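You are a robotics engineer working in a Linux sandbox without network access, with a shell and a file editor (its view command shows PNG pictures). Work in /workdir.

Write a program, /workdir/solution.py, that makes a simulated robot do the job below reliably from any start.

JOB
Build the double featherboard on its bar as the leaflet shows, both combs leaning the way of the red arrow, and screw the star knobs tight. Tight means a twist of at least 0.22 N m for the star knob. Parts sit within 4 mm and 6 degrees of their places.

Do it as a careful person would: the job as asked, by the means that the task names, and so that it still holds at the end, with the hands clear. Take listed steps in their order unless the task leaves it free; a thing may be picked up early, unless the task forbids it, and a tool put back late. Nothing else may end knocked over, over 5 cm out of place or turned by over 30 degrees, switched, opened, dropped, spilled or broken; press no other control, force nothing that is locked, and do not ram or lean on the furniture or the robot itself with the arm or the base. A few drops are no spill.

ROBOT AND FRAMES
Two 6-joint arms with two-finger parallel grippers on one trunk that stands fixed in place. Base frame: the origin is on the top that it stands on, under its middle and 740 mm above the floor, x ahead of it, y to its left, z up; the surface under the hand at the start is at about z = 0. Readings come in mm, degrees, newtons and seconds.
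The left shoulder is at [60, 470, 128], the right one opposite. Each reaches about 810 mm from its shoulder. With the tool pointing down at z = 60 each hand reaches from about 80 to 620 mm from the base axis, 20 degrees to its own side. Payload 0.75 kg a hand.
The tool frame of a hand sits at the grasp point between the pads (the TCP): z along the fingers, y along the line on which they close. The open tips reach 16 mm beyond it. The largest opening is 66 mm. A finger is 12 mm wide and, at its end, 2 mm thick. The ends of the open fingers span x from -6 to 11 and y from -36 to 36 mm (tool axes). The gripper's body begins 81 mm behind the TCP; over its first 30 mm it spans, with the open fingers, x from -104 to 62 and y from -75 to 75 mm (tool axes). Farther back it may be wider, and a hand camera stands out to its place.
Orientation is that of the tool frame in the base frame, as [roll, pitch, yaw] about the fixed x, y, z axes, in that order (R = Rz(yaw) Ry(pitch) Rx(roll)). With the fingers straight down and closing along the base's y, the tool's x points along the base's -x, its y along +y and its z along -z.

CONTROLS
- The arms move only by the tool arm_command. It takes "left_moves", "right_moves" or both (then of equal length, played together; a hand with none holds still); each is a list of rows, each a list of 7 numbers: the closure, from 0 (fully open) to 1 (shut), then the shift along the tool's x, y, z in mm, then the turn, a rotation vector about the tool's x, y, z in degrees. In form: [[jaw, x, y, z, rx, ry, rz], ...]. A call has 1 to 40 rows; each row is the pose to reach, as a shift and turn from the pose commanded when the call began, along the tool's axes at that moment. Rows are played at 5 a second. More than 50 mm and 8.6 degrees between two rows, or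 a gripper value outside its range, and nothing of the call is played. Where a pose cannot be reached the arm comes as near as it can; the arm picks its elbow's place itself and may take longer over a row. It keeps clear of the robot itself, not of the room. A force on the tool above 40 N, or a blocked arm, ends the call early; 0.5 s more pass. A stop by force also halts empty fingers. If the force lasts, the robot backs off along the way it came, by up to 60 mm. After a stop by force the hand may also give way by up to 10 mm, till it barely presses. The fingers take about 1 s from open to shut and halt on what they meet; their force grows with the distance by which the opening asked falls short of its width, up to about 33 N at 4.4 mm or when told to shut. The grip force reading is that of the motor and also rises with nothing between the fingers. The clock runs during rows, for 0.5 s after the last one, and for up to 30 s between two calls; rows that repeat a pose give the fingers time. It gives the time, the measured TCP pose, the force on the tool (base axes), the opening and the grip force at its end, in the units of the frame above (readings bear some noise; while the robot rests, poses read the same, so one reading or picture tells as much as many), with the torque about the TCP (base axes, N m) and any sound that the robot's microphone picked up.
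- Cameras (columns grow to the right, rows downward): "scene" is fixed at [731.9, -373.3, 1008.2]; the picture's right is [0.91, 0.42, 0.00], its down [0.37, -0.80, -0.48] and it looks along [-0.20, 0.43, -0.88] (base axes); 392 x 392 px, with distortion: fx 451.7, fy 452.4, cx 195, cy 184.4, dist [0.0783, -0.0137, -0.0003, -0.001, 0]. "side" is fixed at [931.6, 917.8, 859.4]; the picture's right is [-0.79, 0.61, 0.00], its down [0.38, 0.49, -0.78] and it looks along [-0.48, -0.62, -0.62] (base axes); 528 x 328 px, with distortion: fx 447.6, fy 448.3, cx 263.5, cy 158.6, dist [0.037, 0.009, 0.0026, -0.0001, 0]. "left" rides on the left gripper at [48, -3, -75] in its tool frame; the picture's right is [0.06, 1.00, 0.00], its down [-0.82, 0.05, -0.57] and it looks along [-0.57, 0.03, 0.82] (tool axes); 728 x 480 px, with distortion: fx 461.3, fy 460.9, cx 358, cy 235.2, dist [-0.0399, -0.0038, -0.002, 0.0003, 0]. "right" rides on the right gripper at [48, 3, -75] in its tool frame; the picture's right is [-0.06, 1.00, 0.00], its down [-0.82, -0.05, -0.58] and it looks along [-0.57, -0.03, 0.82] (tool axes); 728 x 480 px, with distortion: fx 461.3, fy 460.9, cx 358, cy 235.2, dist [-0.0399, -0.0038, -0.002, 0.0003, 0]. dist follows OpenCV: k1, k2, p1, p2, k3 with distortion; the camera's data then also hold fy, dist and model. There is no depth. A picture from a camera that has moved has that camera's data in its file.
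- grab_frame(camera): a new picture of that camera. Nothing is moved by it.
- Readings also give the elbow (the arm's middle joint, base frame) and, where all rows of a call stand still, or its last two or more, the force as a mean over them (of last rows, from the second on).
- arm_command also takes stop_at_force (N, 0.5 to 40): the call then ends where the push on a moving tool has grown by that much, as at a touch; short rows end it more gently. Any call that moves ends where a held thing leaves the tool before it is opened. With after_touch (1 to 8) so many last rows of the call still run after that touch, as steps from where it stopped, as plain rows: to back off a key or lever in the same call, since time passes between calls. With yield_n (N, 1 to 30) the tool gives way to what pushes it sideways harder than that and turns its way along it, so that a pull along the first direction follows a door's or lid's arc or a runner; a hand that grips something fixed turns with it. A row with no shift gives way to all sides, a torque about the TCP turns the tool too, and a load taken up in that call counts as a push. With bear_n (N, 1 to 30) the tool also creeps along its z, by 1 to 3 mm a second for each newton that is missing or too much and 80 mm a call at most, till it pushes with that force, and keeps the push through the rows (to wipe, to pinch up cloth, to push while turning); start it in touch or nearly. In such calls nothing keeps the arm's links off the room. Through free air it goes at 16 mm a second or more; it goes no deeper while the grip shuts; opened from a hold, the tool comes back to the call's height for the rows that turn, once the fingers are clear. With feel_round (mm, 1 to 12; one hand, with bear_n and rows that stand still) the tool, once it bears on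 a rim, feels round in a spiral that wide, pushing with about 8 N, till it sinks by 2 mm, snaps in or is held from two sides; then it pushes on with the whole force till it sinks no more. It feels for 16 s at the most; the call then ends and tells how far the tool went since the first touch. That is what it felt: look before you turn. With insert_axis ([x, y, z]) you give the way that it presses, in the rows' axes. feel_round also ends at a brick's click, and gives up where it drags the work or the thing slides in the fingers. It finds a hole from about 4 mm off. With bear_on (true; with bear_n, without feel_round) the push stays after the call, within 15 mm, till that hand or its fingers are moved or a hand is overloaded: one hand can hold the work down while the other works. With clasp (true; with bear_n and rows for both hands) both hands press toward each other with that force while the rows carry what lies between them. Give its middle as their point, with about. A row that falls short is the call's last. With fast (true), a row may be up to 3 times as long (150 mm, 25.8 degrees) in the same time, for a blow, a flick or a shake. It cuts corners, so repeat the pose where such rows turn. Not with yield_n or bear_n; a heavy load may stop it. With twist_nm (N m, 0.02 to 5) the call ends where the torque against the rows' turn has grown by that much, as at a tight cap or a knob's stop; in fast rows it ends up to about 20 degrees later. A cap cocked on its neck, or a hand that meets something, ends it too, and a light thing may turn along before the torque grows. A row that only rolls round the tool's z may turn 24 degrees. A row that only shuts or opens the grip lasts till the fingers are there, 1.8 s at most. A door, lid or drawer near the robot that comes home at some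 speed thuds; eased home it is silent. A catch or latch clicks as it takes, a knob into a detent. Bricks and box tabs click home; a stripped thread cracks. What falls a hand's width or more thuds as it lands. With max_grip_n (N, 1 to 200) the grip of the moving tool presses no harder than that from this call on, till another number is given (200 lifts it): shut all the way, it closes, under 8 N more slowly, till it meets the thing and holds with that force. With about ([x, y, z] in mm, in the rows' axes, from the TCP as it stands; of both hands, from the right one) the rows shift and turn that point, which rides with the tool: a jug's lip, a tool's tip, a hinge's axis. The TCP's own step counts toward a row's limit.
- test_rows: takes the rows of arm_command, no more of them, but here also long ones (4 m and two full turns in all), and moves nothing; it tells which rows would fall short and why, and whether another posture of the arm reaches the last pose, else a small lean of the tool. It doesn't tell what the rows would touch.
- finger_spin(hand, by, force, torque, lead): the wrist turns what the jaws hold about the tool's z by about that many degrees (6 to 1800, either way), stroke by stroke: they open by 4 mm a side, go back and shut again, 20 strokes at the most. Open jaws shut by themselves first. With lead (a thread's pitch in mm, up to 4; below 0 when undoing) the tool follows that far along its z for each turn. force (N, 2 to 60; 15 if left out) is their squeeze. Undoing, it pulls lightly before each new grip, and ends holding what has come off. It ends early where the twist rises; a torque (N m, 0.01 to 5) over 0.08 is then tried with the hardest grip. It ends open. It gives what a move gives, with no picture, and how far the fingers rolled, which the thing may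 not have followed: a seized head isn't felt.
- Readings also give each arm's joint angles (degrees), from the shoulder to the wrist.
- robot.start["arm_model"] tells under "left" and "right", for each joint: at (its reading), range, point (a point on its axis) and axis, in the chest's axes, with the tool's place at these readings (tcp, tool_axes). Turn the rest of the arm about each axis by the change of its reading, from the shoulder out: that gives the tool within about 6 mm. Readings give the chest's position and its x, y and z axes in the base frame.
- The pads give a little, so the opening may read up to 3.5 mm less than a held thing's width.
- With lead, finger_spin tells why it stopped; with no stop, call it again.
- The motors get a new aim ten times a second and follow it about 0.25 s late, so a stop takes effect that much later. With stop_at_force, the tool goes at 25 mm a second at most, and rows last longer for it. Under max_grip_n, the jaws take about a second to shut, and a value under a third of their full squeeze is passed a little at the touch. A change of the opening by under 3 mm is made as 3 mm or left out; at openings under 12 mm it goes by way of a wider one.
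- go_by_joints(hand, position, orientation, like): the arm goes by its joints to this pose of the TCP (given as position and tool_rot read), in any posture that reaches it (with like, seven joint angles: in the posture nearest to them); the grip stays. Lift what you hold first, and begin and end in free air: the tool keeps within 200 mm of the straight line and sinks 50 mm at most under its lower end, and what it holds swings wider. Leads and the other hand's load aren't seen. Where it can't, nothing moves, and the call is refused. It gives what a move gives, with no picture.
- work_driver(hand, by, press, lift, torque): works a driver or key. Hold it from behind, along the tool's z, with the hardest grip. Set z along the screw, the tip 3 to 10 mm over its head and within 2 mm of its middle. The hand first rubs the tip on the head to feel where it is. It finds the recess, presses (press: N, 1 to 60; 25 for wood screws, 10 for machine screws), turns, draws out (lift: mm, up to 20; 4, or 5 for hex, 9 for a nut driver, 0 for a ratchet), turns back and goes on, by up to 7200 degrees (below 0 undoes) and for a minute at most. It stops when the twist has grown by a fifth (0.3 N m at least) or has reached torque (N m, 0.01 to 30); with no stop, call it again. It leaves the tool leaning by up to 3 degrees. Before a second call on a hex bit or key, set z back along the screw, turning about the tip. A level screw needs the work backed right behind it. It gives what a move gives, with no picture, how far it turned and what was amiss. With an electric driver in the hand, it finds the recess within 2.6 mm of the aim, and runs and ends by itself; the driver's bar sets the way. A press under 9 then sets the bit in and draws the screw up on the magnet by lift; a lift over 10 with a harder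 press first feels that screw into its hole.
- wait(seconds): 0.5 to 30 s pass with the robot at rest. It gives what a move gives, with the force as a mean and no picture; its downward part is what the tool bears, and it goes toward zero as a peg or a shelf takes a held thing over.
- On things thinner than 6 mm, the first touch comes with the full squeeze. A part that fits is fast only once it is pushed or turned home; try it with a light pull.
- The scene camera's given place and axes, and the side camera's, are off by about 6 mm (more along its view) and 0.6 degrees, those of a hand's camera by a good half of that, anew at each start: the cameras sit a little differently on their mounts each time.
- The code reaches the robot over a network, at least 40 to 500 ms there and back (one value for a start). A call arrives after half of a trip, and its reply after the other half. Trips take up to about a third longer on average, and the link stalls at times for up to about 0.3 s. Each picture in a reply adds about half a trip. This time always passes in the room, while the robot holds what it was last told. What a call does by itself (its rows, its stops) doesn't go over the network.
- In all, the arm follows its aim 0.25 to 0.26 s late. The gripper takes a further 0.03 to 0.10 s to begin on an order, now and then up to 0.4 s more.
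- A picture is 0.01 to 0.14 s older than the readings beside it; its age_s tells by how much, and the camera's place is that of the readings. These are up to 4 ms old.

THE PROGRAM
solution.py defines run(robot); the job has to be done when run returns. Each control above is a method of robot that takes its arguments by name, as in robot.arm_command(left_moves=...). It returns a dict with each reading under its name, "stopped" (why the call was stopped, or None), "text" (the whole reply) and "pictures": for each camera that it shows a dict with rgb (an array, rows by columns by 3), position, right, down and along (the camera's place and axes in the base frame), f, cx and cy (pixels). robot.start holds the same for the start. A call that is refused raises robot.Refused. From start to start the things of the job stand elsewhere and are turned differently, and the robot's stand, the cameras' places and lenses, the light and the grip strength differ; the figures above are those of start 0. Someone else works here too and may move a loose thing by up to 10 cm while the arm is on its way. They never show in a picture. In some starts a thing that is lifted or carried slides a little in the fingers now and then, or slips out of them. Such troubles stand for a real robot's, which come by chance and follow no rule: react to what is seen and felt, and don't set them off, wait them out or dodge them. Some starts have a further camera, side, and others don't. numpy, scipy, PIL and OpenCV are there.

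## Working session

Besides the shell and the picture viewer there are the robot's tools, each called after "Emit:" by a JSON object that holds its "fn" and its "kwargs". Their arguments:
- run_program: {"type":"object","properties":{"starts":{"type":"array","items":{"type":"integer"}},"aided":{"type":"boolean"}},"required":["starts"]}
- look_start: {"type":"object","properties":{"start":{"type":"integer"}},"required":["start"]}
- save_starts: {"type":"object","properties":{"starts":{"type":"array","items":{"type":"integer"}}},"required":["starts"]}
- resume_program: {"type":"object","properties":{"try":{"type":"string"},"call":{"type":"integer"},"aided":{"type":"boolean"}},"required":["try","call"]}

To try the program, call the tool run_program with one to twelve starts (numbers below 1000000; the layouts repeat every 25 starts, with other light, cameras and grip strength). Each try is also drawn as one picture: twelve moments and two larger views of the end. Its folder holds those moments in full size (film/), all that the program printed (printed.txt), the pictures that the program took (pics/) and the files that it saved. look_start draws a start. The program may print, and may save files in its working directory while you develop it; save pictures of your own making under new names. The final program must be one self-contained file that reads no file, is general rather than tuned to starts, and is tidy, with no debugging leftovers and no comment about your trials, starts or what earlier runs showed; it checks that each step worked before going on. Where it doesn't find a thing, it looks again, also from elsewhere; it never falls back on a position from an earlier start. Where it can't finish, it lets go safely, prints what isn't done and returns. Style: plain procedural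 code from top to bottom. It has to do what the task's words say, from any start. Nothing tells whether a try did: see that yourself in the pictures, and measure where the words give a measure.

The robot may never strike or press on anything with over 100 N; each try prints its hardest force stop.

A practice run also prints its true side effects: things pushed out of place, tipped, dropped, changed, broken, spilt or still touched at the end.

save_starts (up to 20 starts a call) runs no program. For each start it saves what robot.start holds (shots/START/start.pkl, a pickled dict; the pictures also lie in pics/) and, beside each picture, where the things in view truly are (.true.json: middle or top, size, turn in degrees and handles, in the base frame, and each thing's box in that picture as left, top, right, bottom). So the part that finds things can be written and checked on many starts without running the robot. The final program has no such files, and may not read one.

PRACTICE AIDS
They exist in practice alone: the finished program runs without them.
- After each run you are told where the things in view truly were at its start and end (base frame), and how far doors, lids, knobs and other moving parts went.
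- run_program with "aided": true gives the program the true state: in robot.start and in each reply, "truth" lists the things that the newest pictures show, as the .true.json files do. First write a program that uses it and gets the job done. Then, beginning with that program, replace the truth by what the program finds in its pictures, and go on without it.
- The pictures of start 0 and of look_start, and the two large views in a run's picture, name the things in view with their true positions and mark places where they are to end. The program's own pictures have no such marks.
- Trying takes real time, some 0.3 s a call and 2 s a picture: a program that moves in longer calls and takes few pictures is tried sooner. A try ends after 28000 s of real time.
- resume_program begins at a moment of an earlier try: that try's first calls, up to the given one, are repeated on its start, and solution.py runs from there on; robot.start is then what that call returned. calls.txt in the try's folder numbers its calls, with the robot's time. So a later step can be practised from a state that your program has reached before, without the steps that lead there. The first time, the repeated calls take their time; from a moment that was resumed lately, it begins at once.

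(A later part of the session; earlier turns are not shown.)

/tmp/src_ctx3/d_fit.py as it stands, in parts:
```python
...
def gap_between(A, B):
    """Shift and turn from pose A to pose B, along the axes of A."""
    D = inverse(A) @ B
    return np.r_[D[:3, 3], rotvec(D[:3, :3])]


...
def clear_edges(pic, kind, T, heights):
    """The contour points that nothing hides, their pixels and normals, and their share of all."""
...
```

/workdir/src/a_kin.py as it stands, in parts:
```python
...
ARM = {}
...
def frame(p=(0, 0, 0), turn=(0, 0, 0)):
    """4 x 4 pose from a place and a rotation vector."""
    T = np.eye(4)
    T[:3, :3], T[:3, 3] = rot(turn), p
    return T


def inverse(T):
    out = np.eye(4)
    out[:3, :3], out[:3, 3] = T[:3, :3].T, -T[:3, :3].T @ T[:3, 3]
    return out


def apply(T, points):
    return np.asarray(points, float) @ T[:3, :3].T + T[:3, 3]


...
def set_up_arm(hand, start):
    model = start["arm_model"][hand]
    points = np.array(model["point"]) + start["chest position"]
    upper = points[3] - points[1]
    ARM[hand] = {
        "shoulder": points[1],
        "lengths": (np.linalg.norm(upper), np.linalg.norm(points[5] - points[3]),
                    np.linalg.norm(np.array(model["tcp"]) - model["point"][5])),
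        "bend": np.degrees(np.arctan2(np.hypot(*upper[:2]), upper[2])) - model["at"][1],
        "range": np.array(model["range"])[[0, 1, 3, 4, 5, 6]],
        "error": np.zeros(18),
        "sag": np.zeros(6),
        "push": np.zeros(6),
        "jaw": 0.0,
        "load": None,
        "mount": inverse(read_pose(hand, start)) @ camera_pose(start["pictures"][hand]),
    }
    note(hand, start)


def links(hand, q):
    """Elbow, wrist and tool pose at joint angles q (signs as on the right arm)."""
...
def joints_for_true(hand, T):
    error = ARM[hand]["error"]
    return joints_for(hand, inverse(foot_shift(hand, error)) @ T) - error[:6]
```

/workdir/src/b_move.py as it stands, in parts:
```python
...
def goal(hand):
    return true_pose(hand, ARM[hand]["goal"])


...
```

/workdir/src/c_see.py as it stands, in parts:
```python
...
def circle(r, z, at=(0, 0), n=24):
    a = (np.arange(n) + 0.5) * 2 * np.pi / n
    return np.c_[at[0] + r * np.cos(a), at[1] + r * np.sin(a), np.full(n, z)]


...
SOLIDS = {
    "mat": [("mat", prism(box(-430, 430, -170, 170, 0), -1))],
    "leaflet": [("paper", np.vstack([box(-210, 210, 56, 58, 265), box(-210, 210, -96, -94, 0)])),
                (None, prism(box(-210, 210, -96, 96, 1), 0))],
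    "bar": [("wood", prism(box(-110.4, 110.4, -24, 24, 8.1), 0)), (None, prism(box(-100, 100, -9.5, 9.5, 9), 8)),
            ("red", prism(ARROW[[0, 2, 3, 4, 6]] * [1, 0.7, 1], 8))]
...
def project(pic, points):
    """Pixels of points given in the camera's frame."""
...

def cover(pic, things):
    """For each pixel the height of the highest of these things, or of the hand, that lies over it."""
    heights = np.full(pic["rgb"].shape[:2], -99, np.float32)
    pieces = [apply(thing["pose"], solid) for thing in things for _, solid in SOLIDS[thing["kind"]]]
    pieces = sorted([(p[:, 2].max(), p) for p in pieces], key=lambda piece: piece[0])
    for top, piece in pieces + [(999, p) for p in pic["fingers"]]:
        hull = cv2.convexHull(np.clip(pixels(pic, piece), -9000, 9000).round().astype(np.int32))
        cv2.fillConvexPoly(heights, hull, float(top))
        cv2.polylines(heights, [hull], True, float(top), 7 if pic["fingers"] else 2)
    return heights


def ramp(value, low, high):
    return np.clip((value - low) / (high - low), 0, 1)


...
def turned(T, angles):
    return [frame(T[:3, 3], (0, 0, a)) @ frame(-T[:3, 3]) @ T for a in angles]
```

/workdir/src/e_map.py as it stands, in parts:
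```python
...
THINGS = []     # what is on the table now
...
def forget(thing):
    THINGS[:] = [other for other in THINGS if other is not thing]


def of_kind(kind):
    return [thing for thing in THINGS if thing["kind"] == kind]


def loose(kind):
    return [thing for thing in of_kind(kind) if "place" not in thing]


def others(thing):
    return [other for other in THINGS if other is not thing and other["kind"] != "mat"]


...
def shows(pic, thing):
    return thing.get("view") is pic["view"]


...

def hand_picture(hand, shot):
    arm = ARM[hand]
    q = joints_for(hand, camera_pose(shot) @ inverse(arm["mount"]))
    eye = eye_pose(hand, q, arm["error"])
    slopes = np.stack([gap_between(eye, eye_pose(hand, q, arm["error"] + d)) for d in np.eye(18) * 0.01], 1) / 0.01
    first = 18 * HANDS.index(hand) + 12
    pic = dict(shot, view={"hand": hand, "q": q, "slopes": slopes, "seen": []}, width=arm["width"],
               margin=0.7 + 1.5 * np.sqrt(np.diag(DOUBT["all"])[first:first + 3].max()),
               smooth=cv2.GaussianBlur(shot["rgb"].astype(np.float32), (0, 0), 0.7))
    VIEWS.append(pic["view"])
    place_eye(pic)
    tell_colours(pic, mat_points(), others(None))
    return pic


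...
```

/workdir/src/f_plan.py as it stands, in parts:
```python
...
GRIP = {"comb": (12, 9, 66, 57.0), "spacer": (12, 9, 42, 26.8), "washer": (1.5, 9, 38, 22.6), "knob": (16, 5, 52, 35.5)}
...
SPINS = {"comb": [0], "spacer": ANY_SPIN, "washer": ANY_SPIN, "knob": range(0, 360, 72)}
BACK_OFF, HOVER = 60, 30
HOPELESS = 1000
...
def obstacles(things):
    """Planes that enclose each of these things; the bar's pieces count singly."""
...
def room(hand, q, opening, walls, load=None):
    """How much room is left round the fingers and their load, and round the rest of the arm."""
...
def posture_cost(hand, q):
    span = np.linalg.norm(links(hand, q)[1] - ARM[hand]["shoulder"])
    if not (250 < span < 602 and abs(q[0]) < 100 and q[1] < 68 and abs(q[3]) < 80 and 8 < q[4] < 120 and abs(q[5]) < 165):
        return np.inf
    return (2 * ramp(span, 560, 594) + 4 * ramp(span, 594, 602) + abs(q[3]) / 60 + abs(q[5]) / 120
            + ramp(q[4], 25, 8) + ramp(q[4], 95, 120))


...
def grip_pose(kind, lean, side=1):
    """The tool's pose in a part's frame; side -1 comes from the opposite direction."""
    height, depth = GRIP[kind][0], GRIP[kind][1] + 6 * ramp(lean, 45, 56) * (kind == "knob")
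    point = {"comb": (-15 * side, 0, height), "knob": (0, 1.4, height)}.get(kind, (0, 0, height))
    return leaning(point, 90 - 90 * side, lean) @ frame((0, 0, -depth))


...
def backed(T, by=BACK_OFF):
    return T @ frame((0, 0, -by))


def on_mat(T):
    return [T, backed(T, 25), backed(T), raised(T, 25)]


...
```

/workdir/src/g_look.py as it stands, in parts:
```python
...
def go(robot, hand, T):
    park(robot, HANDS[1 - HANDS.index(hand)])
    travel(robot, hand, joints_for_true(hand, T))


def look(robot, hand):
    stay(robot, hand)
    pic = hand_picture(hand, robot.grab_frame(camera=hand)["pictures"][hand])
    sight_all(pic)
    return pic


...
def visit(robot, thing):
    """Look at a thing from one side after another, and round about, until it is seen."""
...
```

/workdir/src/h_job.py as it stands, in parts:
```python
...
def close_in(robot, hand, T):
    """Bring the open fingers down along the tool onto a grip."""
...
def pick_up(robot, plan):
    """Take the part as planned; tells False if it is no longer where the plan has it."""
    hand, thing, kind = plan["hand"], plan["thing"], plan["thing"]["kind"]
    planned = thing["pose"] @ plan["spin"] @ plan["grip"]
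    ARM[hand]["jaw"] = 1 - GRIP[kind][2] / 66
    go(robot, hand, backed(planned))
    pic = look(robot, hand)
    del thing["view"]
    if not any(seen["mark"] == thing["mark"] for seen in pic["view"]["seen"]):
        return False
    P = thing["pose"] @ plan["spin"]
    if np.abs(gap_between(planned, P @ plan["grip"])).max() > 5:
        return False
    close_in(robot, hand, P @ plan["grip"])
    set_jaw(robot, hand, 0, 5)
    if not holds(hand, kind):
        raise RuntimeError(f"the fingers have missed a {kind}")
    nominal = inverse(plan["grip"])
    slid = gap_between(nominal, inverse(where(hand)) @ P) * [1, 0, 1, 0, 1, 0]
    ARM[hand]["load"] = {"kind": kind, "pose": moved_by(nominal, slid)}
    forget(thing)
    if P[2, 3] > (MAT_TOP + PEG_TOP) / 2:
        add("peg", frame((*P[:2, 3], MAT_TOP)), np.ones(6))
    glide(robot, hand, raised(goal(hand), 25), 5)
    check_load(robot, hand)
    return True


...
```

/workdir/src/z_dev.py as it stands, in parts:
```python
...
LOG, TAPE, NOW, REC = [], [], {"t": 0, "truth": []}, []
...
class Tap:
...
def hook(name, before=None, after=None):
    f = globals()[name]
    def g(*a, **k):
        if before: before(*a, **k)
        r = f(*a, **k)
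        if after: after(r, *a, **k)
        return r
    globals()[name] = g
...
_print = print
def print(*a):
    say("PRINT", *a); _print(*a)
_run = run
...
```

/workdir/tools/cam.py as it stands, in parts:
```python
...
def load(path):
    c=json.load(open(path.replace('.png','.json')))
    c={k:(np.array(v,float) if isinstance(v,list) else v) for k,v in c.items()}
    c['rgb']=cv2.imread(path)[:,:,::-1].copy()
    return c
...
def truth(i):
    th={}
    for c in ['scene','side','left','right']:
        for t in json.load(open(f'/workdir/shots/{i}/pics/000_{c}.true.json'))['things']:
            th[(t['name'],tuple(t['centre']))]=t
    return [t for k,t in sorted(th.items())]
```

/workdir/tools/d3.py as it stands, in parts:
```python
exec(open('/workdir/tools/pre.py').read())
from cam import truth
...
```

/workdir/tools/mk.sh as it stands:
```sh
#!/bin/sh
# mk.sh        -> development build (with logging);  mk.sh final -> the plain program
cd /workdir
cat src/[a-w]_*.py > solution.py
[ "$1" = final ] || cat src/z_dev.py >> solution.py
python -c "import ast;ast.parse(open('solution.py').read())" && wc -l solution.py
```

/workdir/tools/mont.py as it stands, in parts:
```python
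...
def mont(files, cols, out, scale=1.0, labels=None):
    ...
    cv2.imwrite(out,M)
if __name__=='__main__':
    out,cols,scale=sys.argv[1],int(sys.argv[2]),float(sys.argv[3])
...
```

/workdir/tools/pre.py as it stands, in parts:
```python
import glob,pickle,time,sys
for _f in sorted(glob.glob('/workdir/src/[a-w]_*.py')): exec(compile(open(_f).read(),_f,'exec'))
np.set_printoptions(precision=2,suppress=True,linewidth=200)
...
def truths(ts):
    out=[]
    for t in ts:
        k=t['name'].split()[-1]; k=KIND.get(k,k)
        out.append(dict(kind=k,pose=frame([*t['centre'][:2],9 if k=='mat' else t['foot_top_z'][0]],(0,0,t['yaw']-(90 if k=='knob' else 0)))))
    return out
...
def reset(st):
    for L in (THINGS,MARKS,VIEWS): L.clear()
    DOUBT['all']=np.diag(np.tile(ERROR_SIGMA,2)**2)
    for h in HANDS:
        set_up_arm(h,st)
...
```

```bash
cd /workdir; cat runs/027_start0/printed.txt | cut -c1-200; cut -c1-230 runs/027_start0/log.txt | head -150
```

```text
Not done: a knob could not be fitted
   3.7 #3   add_from mat (array([487.,  53.,   9.]), 90)
   3.7 #3   add_from leaflet (array([174., 140.,   0.]), 87)
   3.7 #3   add_from bar (array([442.,  52.,   9.]), 90)
   3.7 #3   add_from comb (array([435., 331.,   9.]), -76)
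   3.7 #3   add_from comb (array([ 361., -226.,    9.]), 2)
   3.7 #3   add_from spacer (array([514., 236.,   9.]), 0)
   3.7 #3   add_from spacer (array([ 488., -170.,    9.]), 0)
   3.7 #3   add_from washer (array([519., 311.,  19.]), 0)
   3.7 #3   add_from washer (array([ 518., -210.,   19.]), 0)
   3.7 #3   add_from knob (array([572., 148.,   9.]), 16)
   3.7 #3   add_from knob (array([632., 220.,   9.]), 62)
  12.1 #6    look l co c+ f0.94 u1 | sp c+ f0.91 u6 | wa c+ f0.97 u3
  18.4 #9    look l co c+ f0.97 u4 | ba c+ f0.87 u3
  25.9 #12    look l co c+ f0.97 u1 | sp f0.97 u1
  31.2 #15    look l co f0.92 u2 | kn c+ f0.85 u1 | sp f0.96 u8
  40.6 #18    look l co f0.98 u0 | kn f0.87 u4 | kn c+ f0.86 u0 | sp f0.96 u10 | wa f0.93 u0
  50.5 #21    look l kn f0.78 u7
  54.6 #24    look l ba f0.91 u3 | kn f0.82 u1 | sp f0.97 u0
  62.7 #27    look l ba f0.91 u2 | kn f0.82 u4
  71.1 #30    look l ba f0.85 u9
  80.8 #33    look l ba f0.95 u0 | sp c+ f0.95 u6
  87.8 #36    look l ba f0.84 u1 | kn f0.82 u3 | kn f0.81 u0
 108.6 #41    look r co c+ f0.93 u2
 115.4 #44    look r co c+ f0.97 u3
 122.9 #47    look r co c+ f0.97 u6 | wa c+ f0.99 u2
 128.0 #50    look r sp c+ f0.95 u11 | wa f0.98 u8
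 136.5 #53    look r sp f0.91 u2 | wa f0.99 u2
 145.8 #56    look r ba c+ f0.86 u9
 152.9 #59    look r ba f0.84 u6 | kn f0.89 u3
 160.8 #62    look r ba f0.83 u11 | sp f0.95 u8
 169.9 #65    look r ba f0.74 u7
 176.8 #68    look r ba f0.87 u20
 176.8 #68 ERR left [-0.55 -0.07  0.28  1.32 -2.33 -1.57 -1.53 -0.07  0.7   0.08 -0.05 -0.05 -1.01  1.84 -4.37  0.26  0.17  0.07] 
     sd [0.36 0.22 0.15 0.03 0.12 0.25 3.28 2.81 1.3  0.13 0.16 0.29 0.37 0.4  0.68 0.07 0.15 0.21]
 176.8 #68 ERR right [-0.26  0.11 -0.18 -0.14  0.6  -2.73  0.58  0.35  0.63 -0.18 -0.01 -0.02  0.11 -1.79  0.69  0.2  -0.07 -0.06] 
     sd [0.37 0.28 0.22 0.05 0.16 0.28 3.38 2.73 1.76 0.17 0.19 0.29 0.52 0.47 0.99 0.11 0.16 0.21]
 176.8 #68   map mat [501.23  47.48   9.  ] 90.0 
 176.8 #68   map leaflet [187.83 134.88   0.  ] 87.0 truth [185.0, 130.0, 133.0] yaw 88.0 tilt 0 z [0.0, 265.0]
 176.8 #68   map bar [458.24  44.91   9.  ] 89.7 truth [455.0, 45.0, 49.0] yaw 90.0 tilt 0 z [9.0, 89.0]
 176.8 #68   map comb [449.17 325.16   9.11] -75.8 truth [445.0, 324.0, 18.0] yaw -75.0 tilt 0 z [9.0, 27.0]
 176.8 #68   map comb [ 373.4  -232.57    9.07] 1.72 truth [372.0, -232.0, 18.0] yaw 2.0 tilt 0 z [9.0, 27.0]
 176.8 #68   map spacer [529.5  229.74   8.76] 0.01 truth [525.0, 230.0, 18.0] yaw 90.0 tilt 0 z [9.0, 27.0]
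 176.8 #68   map spacer [ 502.19 -175.97    8.86] 0.0 truth [500.0, -175.0, 18.0] yaw 175.0 tilt 0 z [9.0, 27.0]
 176.8 #68   map washer [534.59 305.01  18.91] 0.0 truth [530.0, 305.0, 21.0] yaw 90.0 tilt 0 z [19.0, 22.0]
 176.8 #68   map washer [ 531.68 -216.32   19.22] -0.01 truth [530.0, -215.0, 21.0] yaw 90.0 tilt 0 z [19.0, 22.0]
 176.8 #68   map knob [586.03 144.67   9.04] 16.36 truth [583.0, 146.0, 20.0] yaw 35.0 tilt 0 z [9.0, 31.0]
 176.8 #68   map knob [645.75 217.25   9.02] 62.86 truth [640.0, 219.0, 20.0] yaw 154.0 tilt 0 z [9.0, 31.0]
 176.8 #68 PLAN comb right lean 30 cost 5.94 at [ 373.4  -232.57    9.07] to [0.  6.8 9.6] 
 192.0 #72    look r co f0.95 u1 | sp f0.97 u4 | wa f0.95 u3
 199.6 #79   close_in miss [ 0.14  0.14 -0.16] offset [ 0.09 -1.91  0.24] [-1.  -1.3  0.9]
 201.5 #80   shut 57.4 32.5 [-1.3 -1.5  1.1]
 204.5 #83    look r sp f0.99 u1
 204.5 #83   load [ 1.15  0.35  0.85 -0.24 -0.21 -0.46] ['f0.87'] 1 f0.87 w 57.4 in bar [-280.09   83.37   26.37] tilt [ 0.09 -0.09] truth [372.0, -234.0, 44.0] yaw 1.0 tilt 0 z [34.0, 53.0]
 220.7 #88    look r kn f0.82 u5
 220.7 #88   load [-0.07 -0.04 -0.04  0.06  0.05 -0.03] ['f0.72', 'f0.52'] 35 f0.72 w 57.4 in bar [  0.76   6.31 110.61] tilt [-0.18 -0.28] truth [450.0, 47.0, 128.0] yaw 90.0 tilt 1 z [118.0, 137.0]
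 231.6 #99    look r 
 231.6 #99   load [ 0.08 -0.04 -0.08 -0.17  0.    0.  ] ['f0.85'] 1 f0.85 w 57.4 in bar [-0.17  6.5  73.92] tilt [-0.34 -0.17] truth [450.0, 46.0, 91.0] yaw 90.0 tilt 0 z [82.0, 101.0]
 231.6 #99   studs [-0.99  0.5   4.8 ] [ 0.6 -0.8  8.6] [-1.   0.5 -0.2] [-0.6 -0.1 -1.7] [-0.2 -0.4 -3.2] [-0.2 -0.4 -5.7] [ 1.5  0.5 -0.7]
 240.4 #101   down [ 0.5  -1.04  0.95] [ 2.7  2.5 -1.9]
 246.1 #106    look r co* c+ f0.88 u5 | co f0.83 u20 | ba f0.87 u13 | sp f0.94 u4 | wa f0.88 u2
 246.1 #106 FITTED comb [0.69 4.87 9.74] -0.12 truth [450.0, 46.0, 28.0] yaw 90.0 tilt 0 z [19.0, 37.0]
 246.1 #106 PLAN spacer left lean 25 cost 1.94 at [527.49 228.51   8.89] to [45.  -0.  27.6] 
 268.1 #111    look l sp f0.92 u5 | wa f0.99 u2
 277.4 #119   close_in miss [ 0.47 -1.28  0.84] offset [-1.5   0.76 -3.02] [-1.   0.2  0.9]
 279.4 #120   shut 27.0 33.3 [-0.4 -0.7  3.2]
 282.4 #123    look l 
 282.4 #123   load [ 0.41  0.69 -0.42  0.23  0.32 -0.  ] ['f0.82'] 1 f0.82 w 27.0 in bar [185.04 -69.21  21.95] tilt [0.61 0.47] truth [524.0, 230.0, 41.0] yaw 90.0 tilt 0 z [32.0, 50.0]
 288.2 #127    look l co* f0.99 u0 | ba f0.92 u3 | kn f0.78 u3
 288.2 #127   load [ 0.04 -0.04 -0.06  0.    0.02 -0.  ] ['f0.81'] 1 f0.81 w 27.0 in bar [ 43.25   0.52 114.14] tilt [-0.34 -0.18] truth [454.0, 89.0, 133.0] yaw 75.0 tilt 1 z [123.0, 142.0]
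 303.2 #139    look l co* f0.98 u15 | kn f0.78 u4
 303.2 #139   load [-0.1   0.08  0.13  0.02 -0.07 -0.  ] ['f0.82'] 1 f0.82 w 27.0 in bar [45.63  1.47 71.93] tilt [-0.45 -0.39] truth [452.0, 91.0, 91.0] yaw 74.0 tilt 1 z [81.0, 100.0]
 303.2 #139   studs [-0.93  2.78 -2.56] [ 0.1 -0.1  7.7] [-0.9  0.4  3.6] [-0.2  1.3 -0.9] [-1.5 -0.4 -0.9] [-1.7 -2.1 -0.7] [ 0.7  1.8 -7.8] [ 3.  -2.9 -0.3]
 307.5 #140   down [0.12 0.54 0.76] [ 1.5 -1.5  1.8]
 313.3 #145    look l co* f0.99 u1 | sp* f0.98 u1
 313.3 #145 FITTED spacer [45.52  0.16 27.05] -135.03 truth [455.0, 91.0, 46.0] yaw 75.0 tilt 0 z [37.0, 55.0]
 313.3 #145 PLAN spacer right lean 25 cost 1.96 at [ 500.2  -177.25    8.96] to [-45.   -0.   27.6] 
 331.1 #149    look r sp f0.89 u3 | wa f0.99 u0
 339.3 #156   close_in miss [-0.65 -0.65 -0.64] offset [ 0.27 -1.61 -1.76] [-2.2 -0.9  0.1]
 341.4 #157   shut 26.6 32.9 [-1.8 -1.1  0.9]
 344.1 #160    look r wa f0.99 u0
 344.1 #160   load [-0.36  0.83  0.19  0.18  0.61 -0.  ] ['f0.78', 'f0.13'] 35 f0.79 w 26.6 in bar [-221.76  -45.42   21.95] tilt [-0.48  0.96] truth [500.0, -177.0, 40.0] yaw 174.0 tilt 1 z [31.0, 49.0]
 351.8 #164    look r co* f0.56 c+ f0.55 u4 | kn f0.87 u9 | sp* f0.95 u1
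 351.8 #164   load [ 0.14  0.04 -0.09  0.27 -0.07 -0.  ] ['f0.78', 'f0.19'] 35 f0.79 w 26.6 in bar [-44.63  -0.64 112.44] tilt [ 0.21 -0.11] truth [456.0, 0.0, 131.0] yaw -171.0 tilt 1 z [122.0, 140.0]
 362.0 #174    look r co* f0.97 u2 | kn f0.83 u3 | kn f0.85 u6
 362.0 #174   load [-0.09  0.03  0.26  0.17 -0.27 -0.  ] ['f0.81'] 1 f0.81 w 26.6 in bar [-44.94   0.32  75.63] tilt [ 0.94 -0.33] truth [455.0, 0.0, 94.0] yaw -171.0 tilt 1 z [84.0, 103.0]
 362.0 #174   studs [ 0.04 -2.63 -2.72] [ 0.9 -0.4  8.5] [0.1 0.5 2.1] [0.5 0.  0.1] [ 0.1  0.4 -4.2] [-0.1  1.6  1.4]
 366.4 #175   down [-0.18 -0.55  0.81] [-0.9  0.1  1.7]
 372.0 #180    look r co* f0.96 u12 | kn f0.84 u4 | kn f0.86 u9 | sp* f0.91 u6
 372.0 #180 FITTED spacer [-45.61  -0.71  26.94] -44.96 truth [456.0, -1.0, 46.0] yaw -171.0 tilt 0 z [37.0, 55.0]
 372.0 #180 PLAN comb left lean 15 cost 4.99 at [447.78 323.64   9.02] to [-0.   6.8 45.6] 
 397.2 #187    look l co f0.98 u0 | wa f0.99 u1
 404.7 #194   close_in miss [-0.26 -0.39  0.19] offset [-1.17  1.54 -1.24] [ 0.9 -0.1  0.9]
 406.6 #195   shut 57.0 32.6 [1.1 0.  6.4]
 409.6 #198    look l 
 409.6 #198   load [ 1.15 -0.78  0.12  0.19 -0.12  0.08] ['f0.89'] 1 f0.89 w 57.0 in bar [279.08  12.14  22.83] tilt [ 0.18 -0.23] truth [444.0, 325.0, 41.0] yaw -75.0 tilt 0 z [32.0, 50.0]
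 422.9 #203    look l wa f0.68 c+ f0.68 u11
 422.9 #203   load [ 0.01 -0.02 -0.07 -0.07  0.01 -0.  ] ['f0.88'] 1 f0.88 w 57.0 in bar [ -0.09   8.13 111.55] tilt [ 0.11 -0.28] truth [446.0, 45.0, 129.0] yaw 90.0 tilt 1 z [119.0, 138.0]
 434.0 #214    look l wa f0.51 c+ f0.51 X
 434.0 #214   load [-0.03 -0.   -0.03 -0.   -0.01 -0.01] ['f0.88'] 1 f0.88 w 57.0 in bar [-0.31  6.63 73.45] tilt [ 0.04 -0.41] truth [447.0, 45.0, 91.0] yaw 90.0 tilt 1 z [82.0, 101.0]
 434.0 #214   studs [-0.07 -0.17  0.35] [ 0.3 -0.9  8. ] [1.2 0.3 1.8] [-0.  -0.4 -0. ] [-0.8 -0.3 -3.3] [-0.4 -0.1 -5.3] [ 0.6  0.  -0.8]
 437.1 #215   down [-0.95  0.18  0.67] [ 0.4 -0.4  0.4]
 442.5 #220    look l co* f0.98 u3 | wa f0.62 c+ f0.62 u39 X
 442.5 #220 FITTED comb [-0.89  7.9  45.69] -0.38 truth [447.0, 45.0, 64.0] yaw 90.0 tilt 0 z [54.0, 73.0]
 442.5 #220 PLAN washer right lean 25 cost 2.05 at [ 529.78 -216.95   19.03] to [-45.   0.  73.] 
 464.2 #225    look r wa f0.97 u2
 471.6 #232   close_in miss [0.22 0.03 1.08] offset [-1.05  0.03 -1.68] [-3.1 -1.5  0.5]
 473.6 #233   shut 22.8 32.8 [0.5 0.3 0. ]
 476.6 #236    look r 
 476.6 #236   load [ 0.05  0.93  0.63  0.11 -0.1  -0.  ] ['f0.98'] 1 f0.98 w 22.8 in bar [-260.86  -72.24   31.63] tilt [-0.25  0.84] truth [528.0, -216.0, 42.0] yaw 90.0 tilt 1 z [40.0, 43.0]
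 484.2 #240    look r co* f0.91 u3 | kn f0.91 u2 | kn f0.87 u4
 484.2 #240   load [ 0.43 -0.14 -0.21 -0.62 -1.05  0.  ] ['f0.87'] 1 f0.87 w 22.8 in bar [-44.54  -1.11 114.16] tilt [ 0.67 -1.65] truth [456.0, 0.0, 124.0] yaw 105.0 tilt 1 z [122.0, 126.0]
 494.8 #250    look r kn f0.86 u9 | kn f0.84 u7
 494.8 #250   load [-0.95  0.24  0.83  0.48  0.02  0.  ] ['f0.56', 'f0.34'] 35 f0.58 w 22.8 in bar [-45.99   0.56  74.51] tilt [0.48 0.27] truth [456.0, -1.0, 84.0] yaw 105.0 tilt 1 z [82.0, 85.0]
 494.8 #250   studs [ 0.21 -1.76 -3.14] [ 0.3 -0.4  7.3] [-0.  -0.2  3.6] [-0.6  0.1 -1.4] [-0.5 -0.1 -5.9] [0.3 0.1 0.8]
 496.3 #251   down [-0.94  0.22 -0.8 ] [-1.5 -0.8  0.9]
 502.0 #256    look r co* f0.97 u4 | kn f0.87 u1 | kn f0.86 u1 | wa* f0.56 c+ f0.17 u1
 502.0 #256 FITTED washer [-45.3    0.28  63.56] -44.84 truth [455.0, 0.0, 74.0] yaw 105.0 tilt 0 z [73.0, 76.0]
 502.0 #256 PLAN washer left lean 20 cost 2.35 at [533.12 303.73  18.83] to [45. -0. 73.] 
 522.7 #261    look l wa f0.99 u1
 531.4 #269   close_in miss [-0.52 -0.72 -0.09] offset [-2.65 -0.07 -3.13] [ 1.3 -0.6  0.3]
 533.3 #270   shut 22.0 33.2 [-0.5 -0.6  2.6]
 536.2 #273    look l 
 536.2 #273   load [ 0.21  0.65 -0.2  -0.21 -0.35  0.  ] ['f0.98'] 1 f0.98 w 22.0 in bar [260.28 -73.14  31.84] tilt [ 0.06 -0.08] truth [528.0, 305.0, 43.0] yaw 90.0 tilt 0 z [41.0, 45.0]
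 542.9 #277    look l co* f0.95 u0 | kn f0.76 u4
 542.9 #277   load [ 0.24  0.02 -0.22 -0.37 -0.29  0.  ] ['f0.92'] 1 f0.92 w 22.0 in bar [ 42.38   0.25 114.17] tilt [-0.94 -0.12] truth [454.0, 88.0, 125.0] yaw 59.0 tilt 0 z [123.0, 127.0]
 553.0 #287    look l kn f0.73 u2
 553.0 #287   load [-0.8  -0.01  0.7   0.03  0.8   0.  ] ['f0.98'] 1 f0.98 w 22.0 in bar [45.13  0.95 76.26] tilt [0.5  0.37] truth [454.0, 90.0, 87.0] yaw 60.0 tilt 0 z [85.0, 88.0]
 553.0 #287   studs [-0.34  0.54 -1.65] [ 0.3 -0.3  6.7] [-0.1 -0.6  3.9] [-0.1  0.4 -0.5] [-0.4  0.3 -4.1] [0.5 0.  0.7]
 554.4 #288   down [-0.79  0.35 -0.01] [0.3 0.3 3.2]
 560.1 #293    look l co* f0.98 u2 | kn f0.79 u2 | wa* f0.69 c- u31 X
 560.1 #293   visit washer [456.64  88.99  72.64]
 567.5 #297    look l co* f0.98 u2 | ba f0.92 u1 | wa* f0.94 u7 | wa* f0.91 u8
 567.5 #297   visited True
 567.5 #297 FITTED washer [44.79  0.36 64.12] -135.05 truth [455.0, 89.0, 74.0] yaw 60.0 tilt 0 z [73.0, 76.0]
 567.5 #297 PLAN knob left lean 25 cost 1.32 at [584.18 143.05   9.05] to [45.  0. 74.] 
 576.2 #301    look l kn f0.78 u7
 584.4 #308   close_in miss [-0.08  0.3   0.47] offset [-0.01  0.16 -2.98] [-3.3  2.6 -0.3]
 586.3 #309   shut 35.7 33.1 [-2.3  0.8  0.6]
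 589.2 #312    look l 
 589.2 #312   load [ 1.04 -0.68  0.86  0.19 -0.59 -0.23] ['f0.70', 'f0.39'] 35 f0.72 w 35.7 in bar [ 103.8  -124.77   18.88] tilt [0.39 1.31] truth [582.0, 149.0, 38.0] yaw 35.0 tilt 1 z [27.0, 50.0]
 596.3 #316    look l 
 596.3 #316   load [-0.26 -0.04 -0.25 -0.13 -0.37  0.48] ['f0.72', 'f0.21'] 35 f0.72 w 35.7 in bar [ 43.12   1.55 110.46] tilt [0.3  0.03] truth [455.0, 88.0, 130.0] yaw 9.0 tilt 1 z [118.0, 141.0]
 606.6 #326    look l wa* f0.90 u3
 606.6 #326   load [ 0.5  -0.03  0.23 -0.1  -0.98 -0.32] ['f0.69', 'f0.26'] 35 f0.71 w 35.7 in bar [45.84  0.3  74.77] tilt [0.7  0.32] truth [457.0, 90.0, 94.0] yaw 9.0 tilt 0 z [83.0, 105.0]
 606.6 #326   studs [-0.74  0.82 -2.52] [ 0.1 -0.3  8.2] [ 0.  -0.3  3.6] [ 0.3 -0.3 -0.3] [ 0.5  0.  -5.4] [-2.1  0.   4.2]
 608.3 #327   down [0.63 0.08 0.68] [ 0.6 -1.5  0.7]
 614.1 #332    look l co* f0.99 u0 | kn* f0.73 u2
 614.1 #332 FITTED knob [44.96 -0.12 74.22] 45.44 truth [457.0, 90.0, 94.0] yaw 9.0 tilt 0 z [83.0, 105.0]
 614.1 #332 PLAN knob left lean 35 cost 2.21 at [643.65 215.74   9.  ] to [-45.  -0.  74.] 
 621.3 #336    look l 
```

```bash
cd /workdir; cut -c1-200 runs/027_start0/log.txt | sed -n '150,165p;$p'; cat > tools/tape.py <<'E'
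exec(open('/workdir/tools/pre.py').read())
def load_tape(run):
    st,T=pickle.load(open(glob.glob(f'/workdir/runs/{run}*/tape.pkl')[0],'rb')); return st,T
def pics(T):
    return {k+1:list(o['pictures'].values())[0] for k,(n,a,o) in enumerate(T) if n=='grab_frame'}
def img(p): return cv2.imdecode(p['rgb'],1)[:,:,::-1].copy()
if __name__=='__main__' and len(sys.argv)>2 and 'tape.py' in sys.argv[0]:
    st,T=load_tape(sys.argv[1]); P=pics(T); ims=[]
    for a in sys.argv[2:]:
        k=max(x for x in P if x<=int(a)); im=img(P[k]); cv2.putText(im,str(k),(5,20),0,.7,(0,255,255),2); ims.append(im)
    mont(ims,2 if len(ims)<5 else 3,'/workdir/view/m.png')
E
python tools/tape.py 027 88 99 139 250 256 293 326 332 336; cat tools/mont.py
```

```text
 621.3 #336    look l 
 621.3 #336   visit knob [643.65 215.74   9.  ]
 628.3 #339    look l kn f0.78 u1
 628.3 #339   visited True
 628.3 #339 PLAN knob left lean 35 cost 2.21 at [643.68 215.76   8.99] to [-45.   0.  74.] 
 635.6 #342    look l 
 635.6 #342   visit knob [643.68 215.76   8.99]
 642.5 #345    look l kn f0.79 u2
 642.5 #345   visited True
 642.5 #345 PLAN knob left lean 35 cost 2.21 at [643.7  215.77   8.98] to [-45.   0.  74.] 
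 649.9 #348    look l 
 649.9 #348   visit knob [643.7  215.77   8.98]
 656.8 #351    look l kn f0.80 u1
 656.8 #351   visited True
 656.8 #351 PLAN knob left lean 35 cost 2.21 at [643.73 215.73   8.99] to [-45.   0.  74.] 
 664.2 #354    look l 
 806.4 #412 END cpu 23.25
import sys, cv2, numpy as np
def mont(files, cols, out, scale=1.0, labels=None):
    ims=[]
    for i,f in enumerate(files):
        im=cv2.imread(f) if isinstance(f,str) else f
        im=cv2.resize(im,None,fx=scale,fy=scale,interpolation=cv2.INTER_CUBIC if scale>1 else cv2.INTER_AREA)
        if labels: cv2.putText(im,str(labels[i]),(3,14),0,0.5,(0,0,255),1)
        ims.append(im)
    h=max(i.shape[0] for i in ims); w=max(i.shape[1] for i in ims)
    rows=(len(ims)+cols-1)//cols
    M=np.zeros((rows*h,cols*w,3),np.uint8)
    for k,im in enumerate(ims):
        M[(k//cols)*h:(k//cols)*h+im.shape[0],(k%cols)*w:(k%cols)*w+im.shape[1]]=im
    cv2.imwrite(out,M)
if __name__=='__main__':
    out,cols,scale=sys.argv[1],int(sys.argv[2]),float(sys.argv[3])
    fs=sys.argv[4:]
    mont(fs,cols,out,scale,[f.split('/')[-1] if 'shots' not in f else f.split('/')[1] for f in fs])
```

View /workdir/view/m.png

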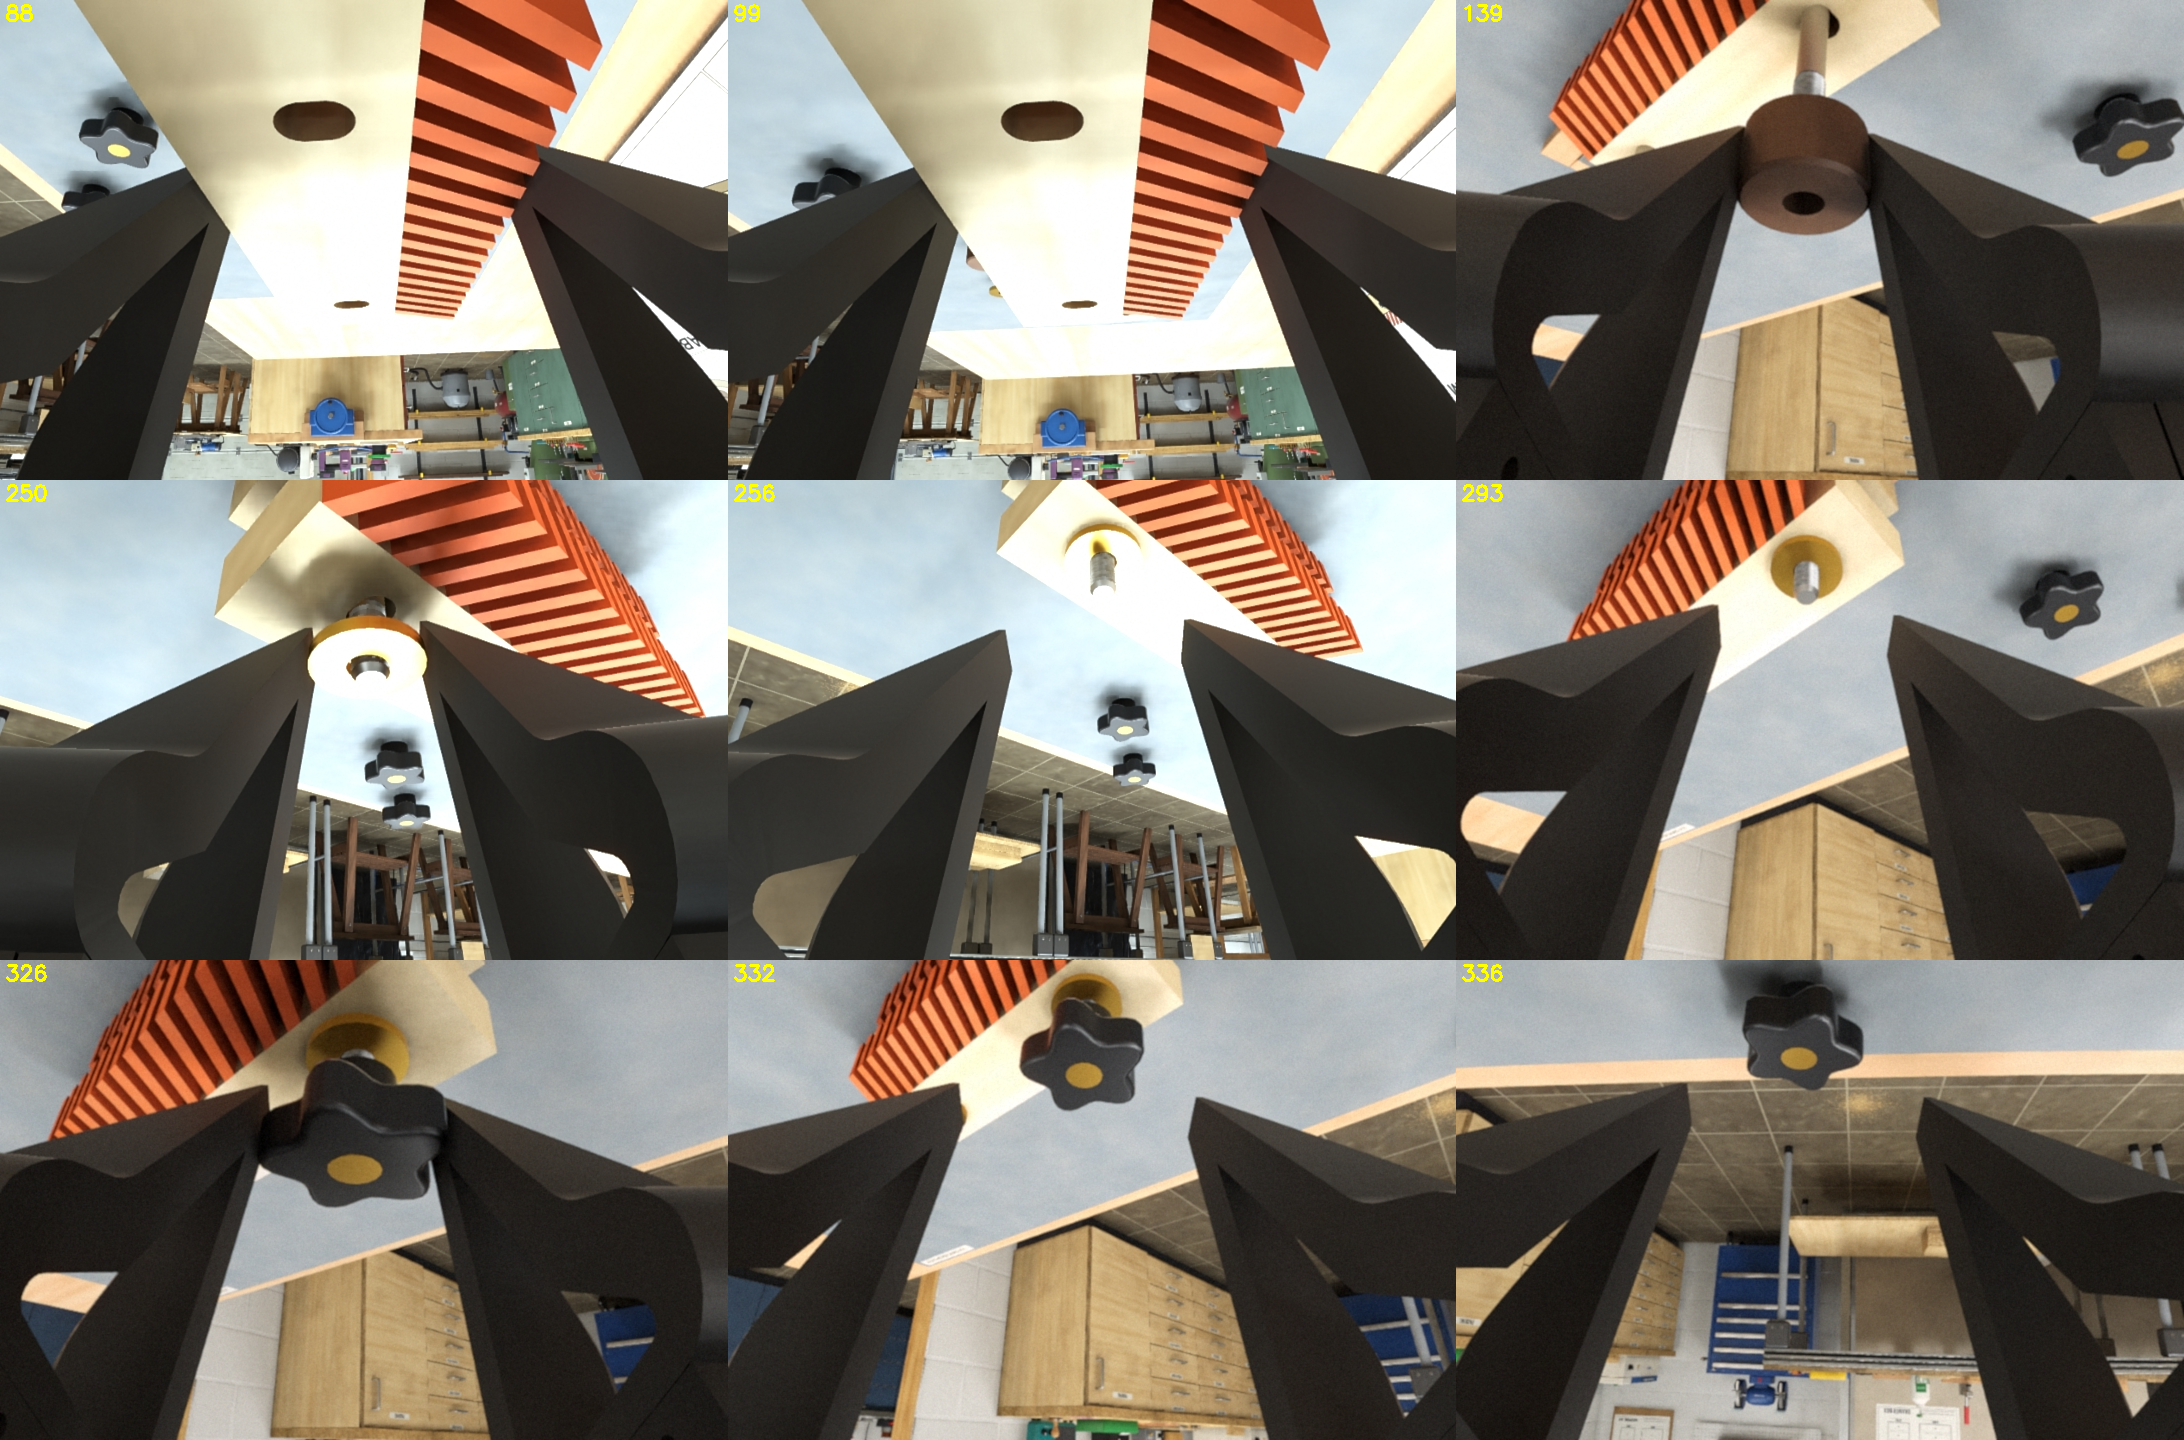

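```bash
cd /workdir; cat > tools/replay.py <<'E'
# replay a taped run through the present code; stops at call N (argv[2]) or where the calls differ
import sys,glob,pickle,os
REPLAY=True
for _f in sorted(glob.glob('/workdir/src/[a-w]_*.py'))+['/workdir/src/z_dev.py']: exec(compile(open(_f).read(),_f,'exec'))
sys.path.insert(0,'/workdir/tools')
from mont import mont
class End(BaseException): pass
class Fake:
    class Refused(Exception): pass
    def __init__(s,run,stop):
        s.start,s.T=pickle.load(open(glob.glob(f'/workdir/runs/{run}*/tape.pkl')[0],'rb')); s.k=0; s.stop=stop
    def __getattr__(s,name):
        def call(**k):
            if s.k>=min(s.stop,len(s.T)): raise End()
            n,a,o=s.T[s.k]
            if n!=name or sorted(a)!=sorted(k): _print('diverged at',s.k+1,n,name); raise End()
            s.k+=1
            return dict(o,pictures={c:dict(p,rgb=cv2.imdecode(p['rgb'],1)) for c,p in o['pictures'].items()})
        return call
PICS={}
hook('hand_picture',after=lambda r,*a:PICS.__setitem__(len(TAPE),r))
def replay(run,stop=10**9):
    try: _run(Tap(Fake(run,stop)))
    except End: pass
def draw(pic,things,s=1,col=(0,255,0),im=None):
    if im is None: im=cv2.resize(pic['rgb'][:,:,::-1],None,fx=s,fy=s,interpolation=cv2.INTER_CUBIC)
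    for t in things:
        for x,y in clear_edges(pic,t['kind'],t['pose'],cover(pic,others(t)))[1]: cv2.circle(im,(int((x+.5)*s),int((y+.5)*s)),1,col,-1)
    return im
if 'replay.py' in sys.argv[0]:
    replay(sys.argv[1],int(sys.argv[2]) if len(sys.argv)>2 else 10**9)
    _print('\n'.join(l[:220] for l in LOG[-int(sys.argv[3]) if len(sys.argv)>3 else -12:]))
E
cat > tools/t1.py <<'E'
exec(open('/workdir/tools/replay.py').read())
replay('027',336); pic=PICS[336]; k=loose('knob')[0]
for o in others(k):
    print(o['kind'],round(clear_edges(pic,'knob',k['pose'],cover(pic,[o]))[3],2),apply(inverse(pic['eye'])@o['pose'],np.vstack([s for _,s in SOLIDS[o['kind']]]))[:,2].min().round(),end='; ')
E
sed -i 's/^def print(\*a):/def print(*a, **k):/; s/say("PRINT", \*a); _print(\*a)/say("PRINT", *a); _print(*a, **k)/' src/z_dev.py
OMP_NUM_THREADS=1 python tools/t1.py
```

```text
leaflet 0.0 -422.0; bar 1.0 -45.0; comb 1.0 -57.0; spacer 1.0 -42.0; spacer 1.0 -33.0; comb 1.0 -71.0; peg 1.0 73.0; washer 1.0 -39.0; peg 1.0 24.0; washer 1.0 -47.0; knob 1.0 -63.0; 
```

```bash
cd /workdir; python - <<'E'
s=open('/workdir/src/c_see.py').read()
a=s.index("def cover(pic, things):"); b=s.index("def ramp(")
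s=s[:a]+'''def in_front(points, near=25):
    """The corners of that part of a convex piece that lies in front of a camera."""
    ahead, behind = points[points[:, 2] >= near, None], points[None, points[:, 2] < near]
    cuts = ahead + (behind - ahead) * (ahead[..., 2:] - near) / (ahead[..., 2:] - behind[..., 2:])
    return np.vstack([ahead[:, 0], cuts.reshape(-1, 3)])


def cover(pic, things):
    """For each pixel the height of the highest of these things, or of the hand, that lies over it."""
    heights, back = np.full(pic["rgb"].shape[:2], -99, np.float32), inverse(pic["eye"])
    pieces = [apply(thing["pose"], solid) for thing in things for _, solid in SOLIDS[thing["kind"]]]
    pieces = sorted([(p[:, 2].max(), p) for p in pieces], key=lambda piece: piece[0])
    for top, piece in pieces + [(999, p) for p in pic["fingers"]]:
        corners = in_front(apply(back, piece), 5 if top == 999 else 25)
        if len(corners):
            hull = cv2.convexHull(np.clip(project(pic, corners), -20000, 20000).round().astype(np.int32))
            cv2.fillConvexPoly(heights, hull, float(top))
            cv2.polylines(heights, [hull], True, float(top), 7 if pic["fingers"] else 2)
    return heights


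'''+s[b:]
open('/workdir/src/c_see.py','w').write(s)
s=open('/workdir/src/f_plan.py').read()
s=s.replace("BACK_OFF, HOVER = 60, 30","BACK_OFF, HOVER = 52, 30")
open('/workdir/src/f_plan.py','w').write(s)
s=open('/workdir/src/h_job.py').read()
a=s.index("    pic = look(robot, hand)\n    del thing"); b=s.index("    close_in(robot, hand, P @ plan")
s=s[:a]+'''    if not shows(look(robot, hand), thing) and not visit(robot, thing):
        forget(thing)
        return False
    P = thing["pose"] @ plan["spin"]
    if np.abs(gap_between(planned, P @ plan["grip"])).max() > 5:
        return False
    ARM[hand]["jaw"] = 1 - GRIP[kind][2] / 66
    if np.linalg.norm(gap_between(goal(hand), backed(planned))) > 8:
        go(robot, hand, backed(planned))
'''+s[b:]
open('/workdir/src/h_job.py','w').write(s)
E
OMP_NUM_THREADS=1 python tools/replay.py 027 337 3; cat > tools/d3.py <<'E'
exec(open('/workdir/tools/pre.py').read())
from cam import truth
i=10
st=pickle.load(open(f'shots/{i}/start.pkl','rb')); reset(st); kind='knob'
for t in truths(truth(i)):
    if t['kind'] in ('mat','bar','leaflet','knob'): THINGS.append(t)
t=max(of_kind(kind),key=lambda t:t['pose'][1,3]); P=t['pose']
B=of_kind('bar')[0]['pose']
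THINGS.append(dict(kind='comb',pose=B@frame((0,6.8,45.6)))); THINGS.append(dict(kind='knob',pose=B@frame((-45,0,74))))
for h in ['right']:
 for w in (obstacles(of_kind('bar')),obstacles(of_kind('comb')),obstacles(of_kind('knob')[2:])):
  for lean in (53,56,58):
    side,A=min([(s,A) for s in (1,-1) for A in turned(P,SPINS[kind])],key=lambda a:-a[0]*a[1][:3,0]@(P[:3,3]-ARM[h]['shoulder']))
    qs=[joints_for_true(h,T) for T in on_mat(A@grip_pose(kind,lean,side))]
    print('    ',h,lean,qs[0].round(1),[round(np.linalg.norm(links(h,q)[1]-ARM[h]['shoulder']),1) for q in qs],np.round([posture_cost(h,q) for q in qs],1),np.array([room(h,q,GRIP[kind][2],w) for q in qs]).round().T.tolist())
E
OMP_NUM_THREADS=1 python tools/d3.py; tools/mk.sh
```

```text
diverged at 147 arm_command arm_command
 313.3 #145    look l co* f0.99 u1 | sp* f0.98 u1
 313.3 #145 FITTED spacer [45.52  0.16 27.05] -135.03 truth [455.0, 91.0, 46.0] yaw 75.0 tilt 0 z [37.0, 55.0]
 313.3 #145 PLAN spacer right lean 25 cost 1.96 at [ 500.2  -177.25    8.96] to [-45.   -0.   27.6] 
     right 53 [37.9 76.6 11.2  1.4 39.2 -1.7] [np.float64(605.9), np.float64(590.1), np.float64(569.9), np.float64(605.9)] [inf 1.8 0.8 inf] [[7.0, 23.0, 33.0, 32.0], [13.0, 19.0, 18.0, 32.0]]
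     right 56 [37.9 70.4 25.3  1.9 28.3 -2.3] [np.float64(601.3), np.float64(581.1), np.float64(559.7), np.float64(602.4)] [inf 1.6 0.6 inf] [[9.0, 23.0, 29.0, 34.0], [9.0, 17.0, 17.0, 31.0]]
     right 58 [37.9 68.3 30.7  2.4 23.  -2.8] [np.float64(597.2), np.float64(576.3), np.float64(554.2), np.float64(598.1)] [inf 1.6 0.9 4.1] [[9.0, 22.0, 28.0, 34.0], [5.0, 17.0, 16.0, 30.0]]
     right 53 [37.9 76.6 11.2  1.4 39.2 -1.7] [np.float64(605.9), np.float64(590.1), np.float64(569.9), np.float64(605.9)] [inf 1.8 0.8 inf] [[7.0, 23.0, 17.0, 32.0], [13.0, 15.0, 16.0, 29.0]]
     right 56 [37.9 70.4 25.3  1.9 28.3 -2.3] [np.float64(601.3), np.float64(581.1), np.float64(559.7), np.float64(602.4)] [inf 1.6 0.6 inf] [[9.0, 23.0, 12.0, 34.0], [9.0, 10.0, 11.0, 26.0]]
     right 58 [37.9 68.3 30.7  2.4 23.  -2.8] [np.float64(597.2), np.float64(576.3), np.float64(554.2), np.float64(598.1)] [inf 1.6 0.9 4.1] [[9.0, 22.0, 9.0, 34.0], [5.0, 5.0, 6.0, 22.0]]
     right 53 [37.9 76.6 11.2  1.4 39.2 -1.7] [np.float64(605.9), np.float64(590.1), np.float64(569.9), np.float64(605.9)] [inf 1.8 0.8 inf] [[7.0, 23.0, 19.0, 32.0], [13.0, 6.0, 1.0, 17.0]]
     right 56 [37.9 70.4 25.3  1.9 28.3 -2.3] [np.float64(601.3), np.float64(581.1), np.float64(559.7), np.float64(602.4)] [inf 1.6 0.6 inf] [[9.0, 23.0, 16.0, 34.0], [9.0, 2.0, 1.0, 18.0]]
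     right 58 [37.9 68.3 30.7  2.4 23.  -2.8] [np.float64(597.2), np.float64(576.3), np.float64(554.2), np.float64(598.1)] [inf 1.6 0.9 4.1] [[9.0, 22.0, 15.0, 34.0], [5.0, 1.0, 0.0, 17.0]]
1475 solution.py
```

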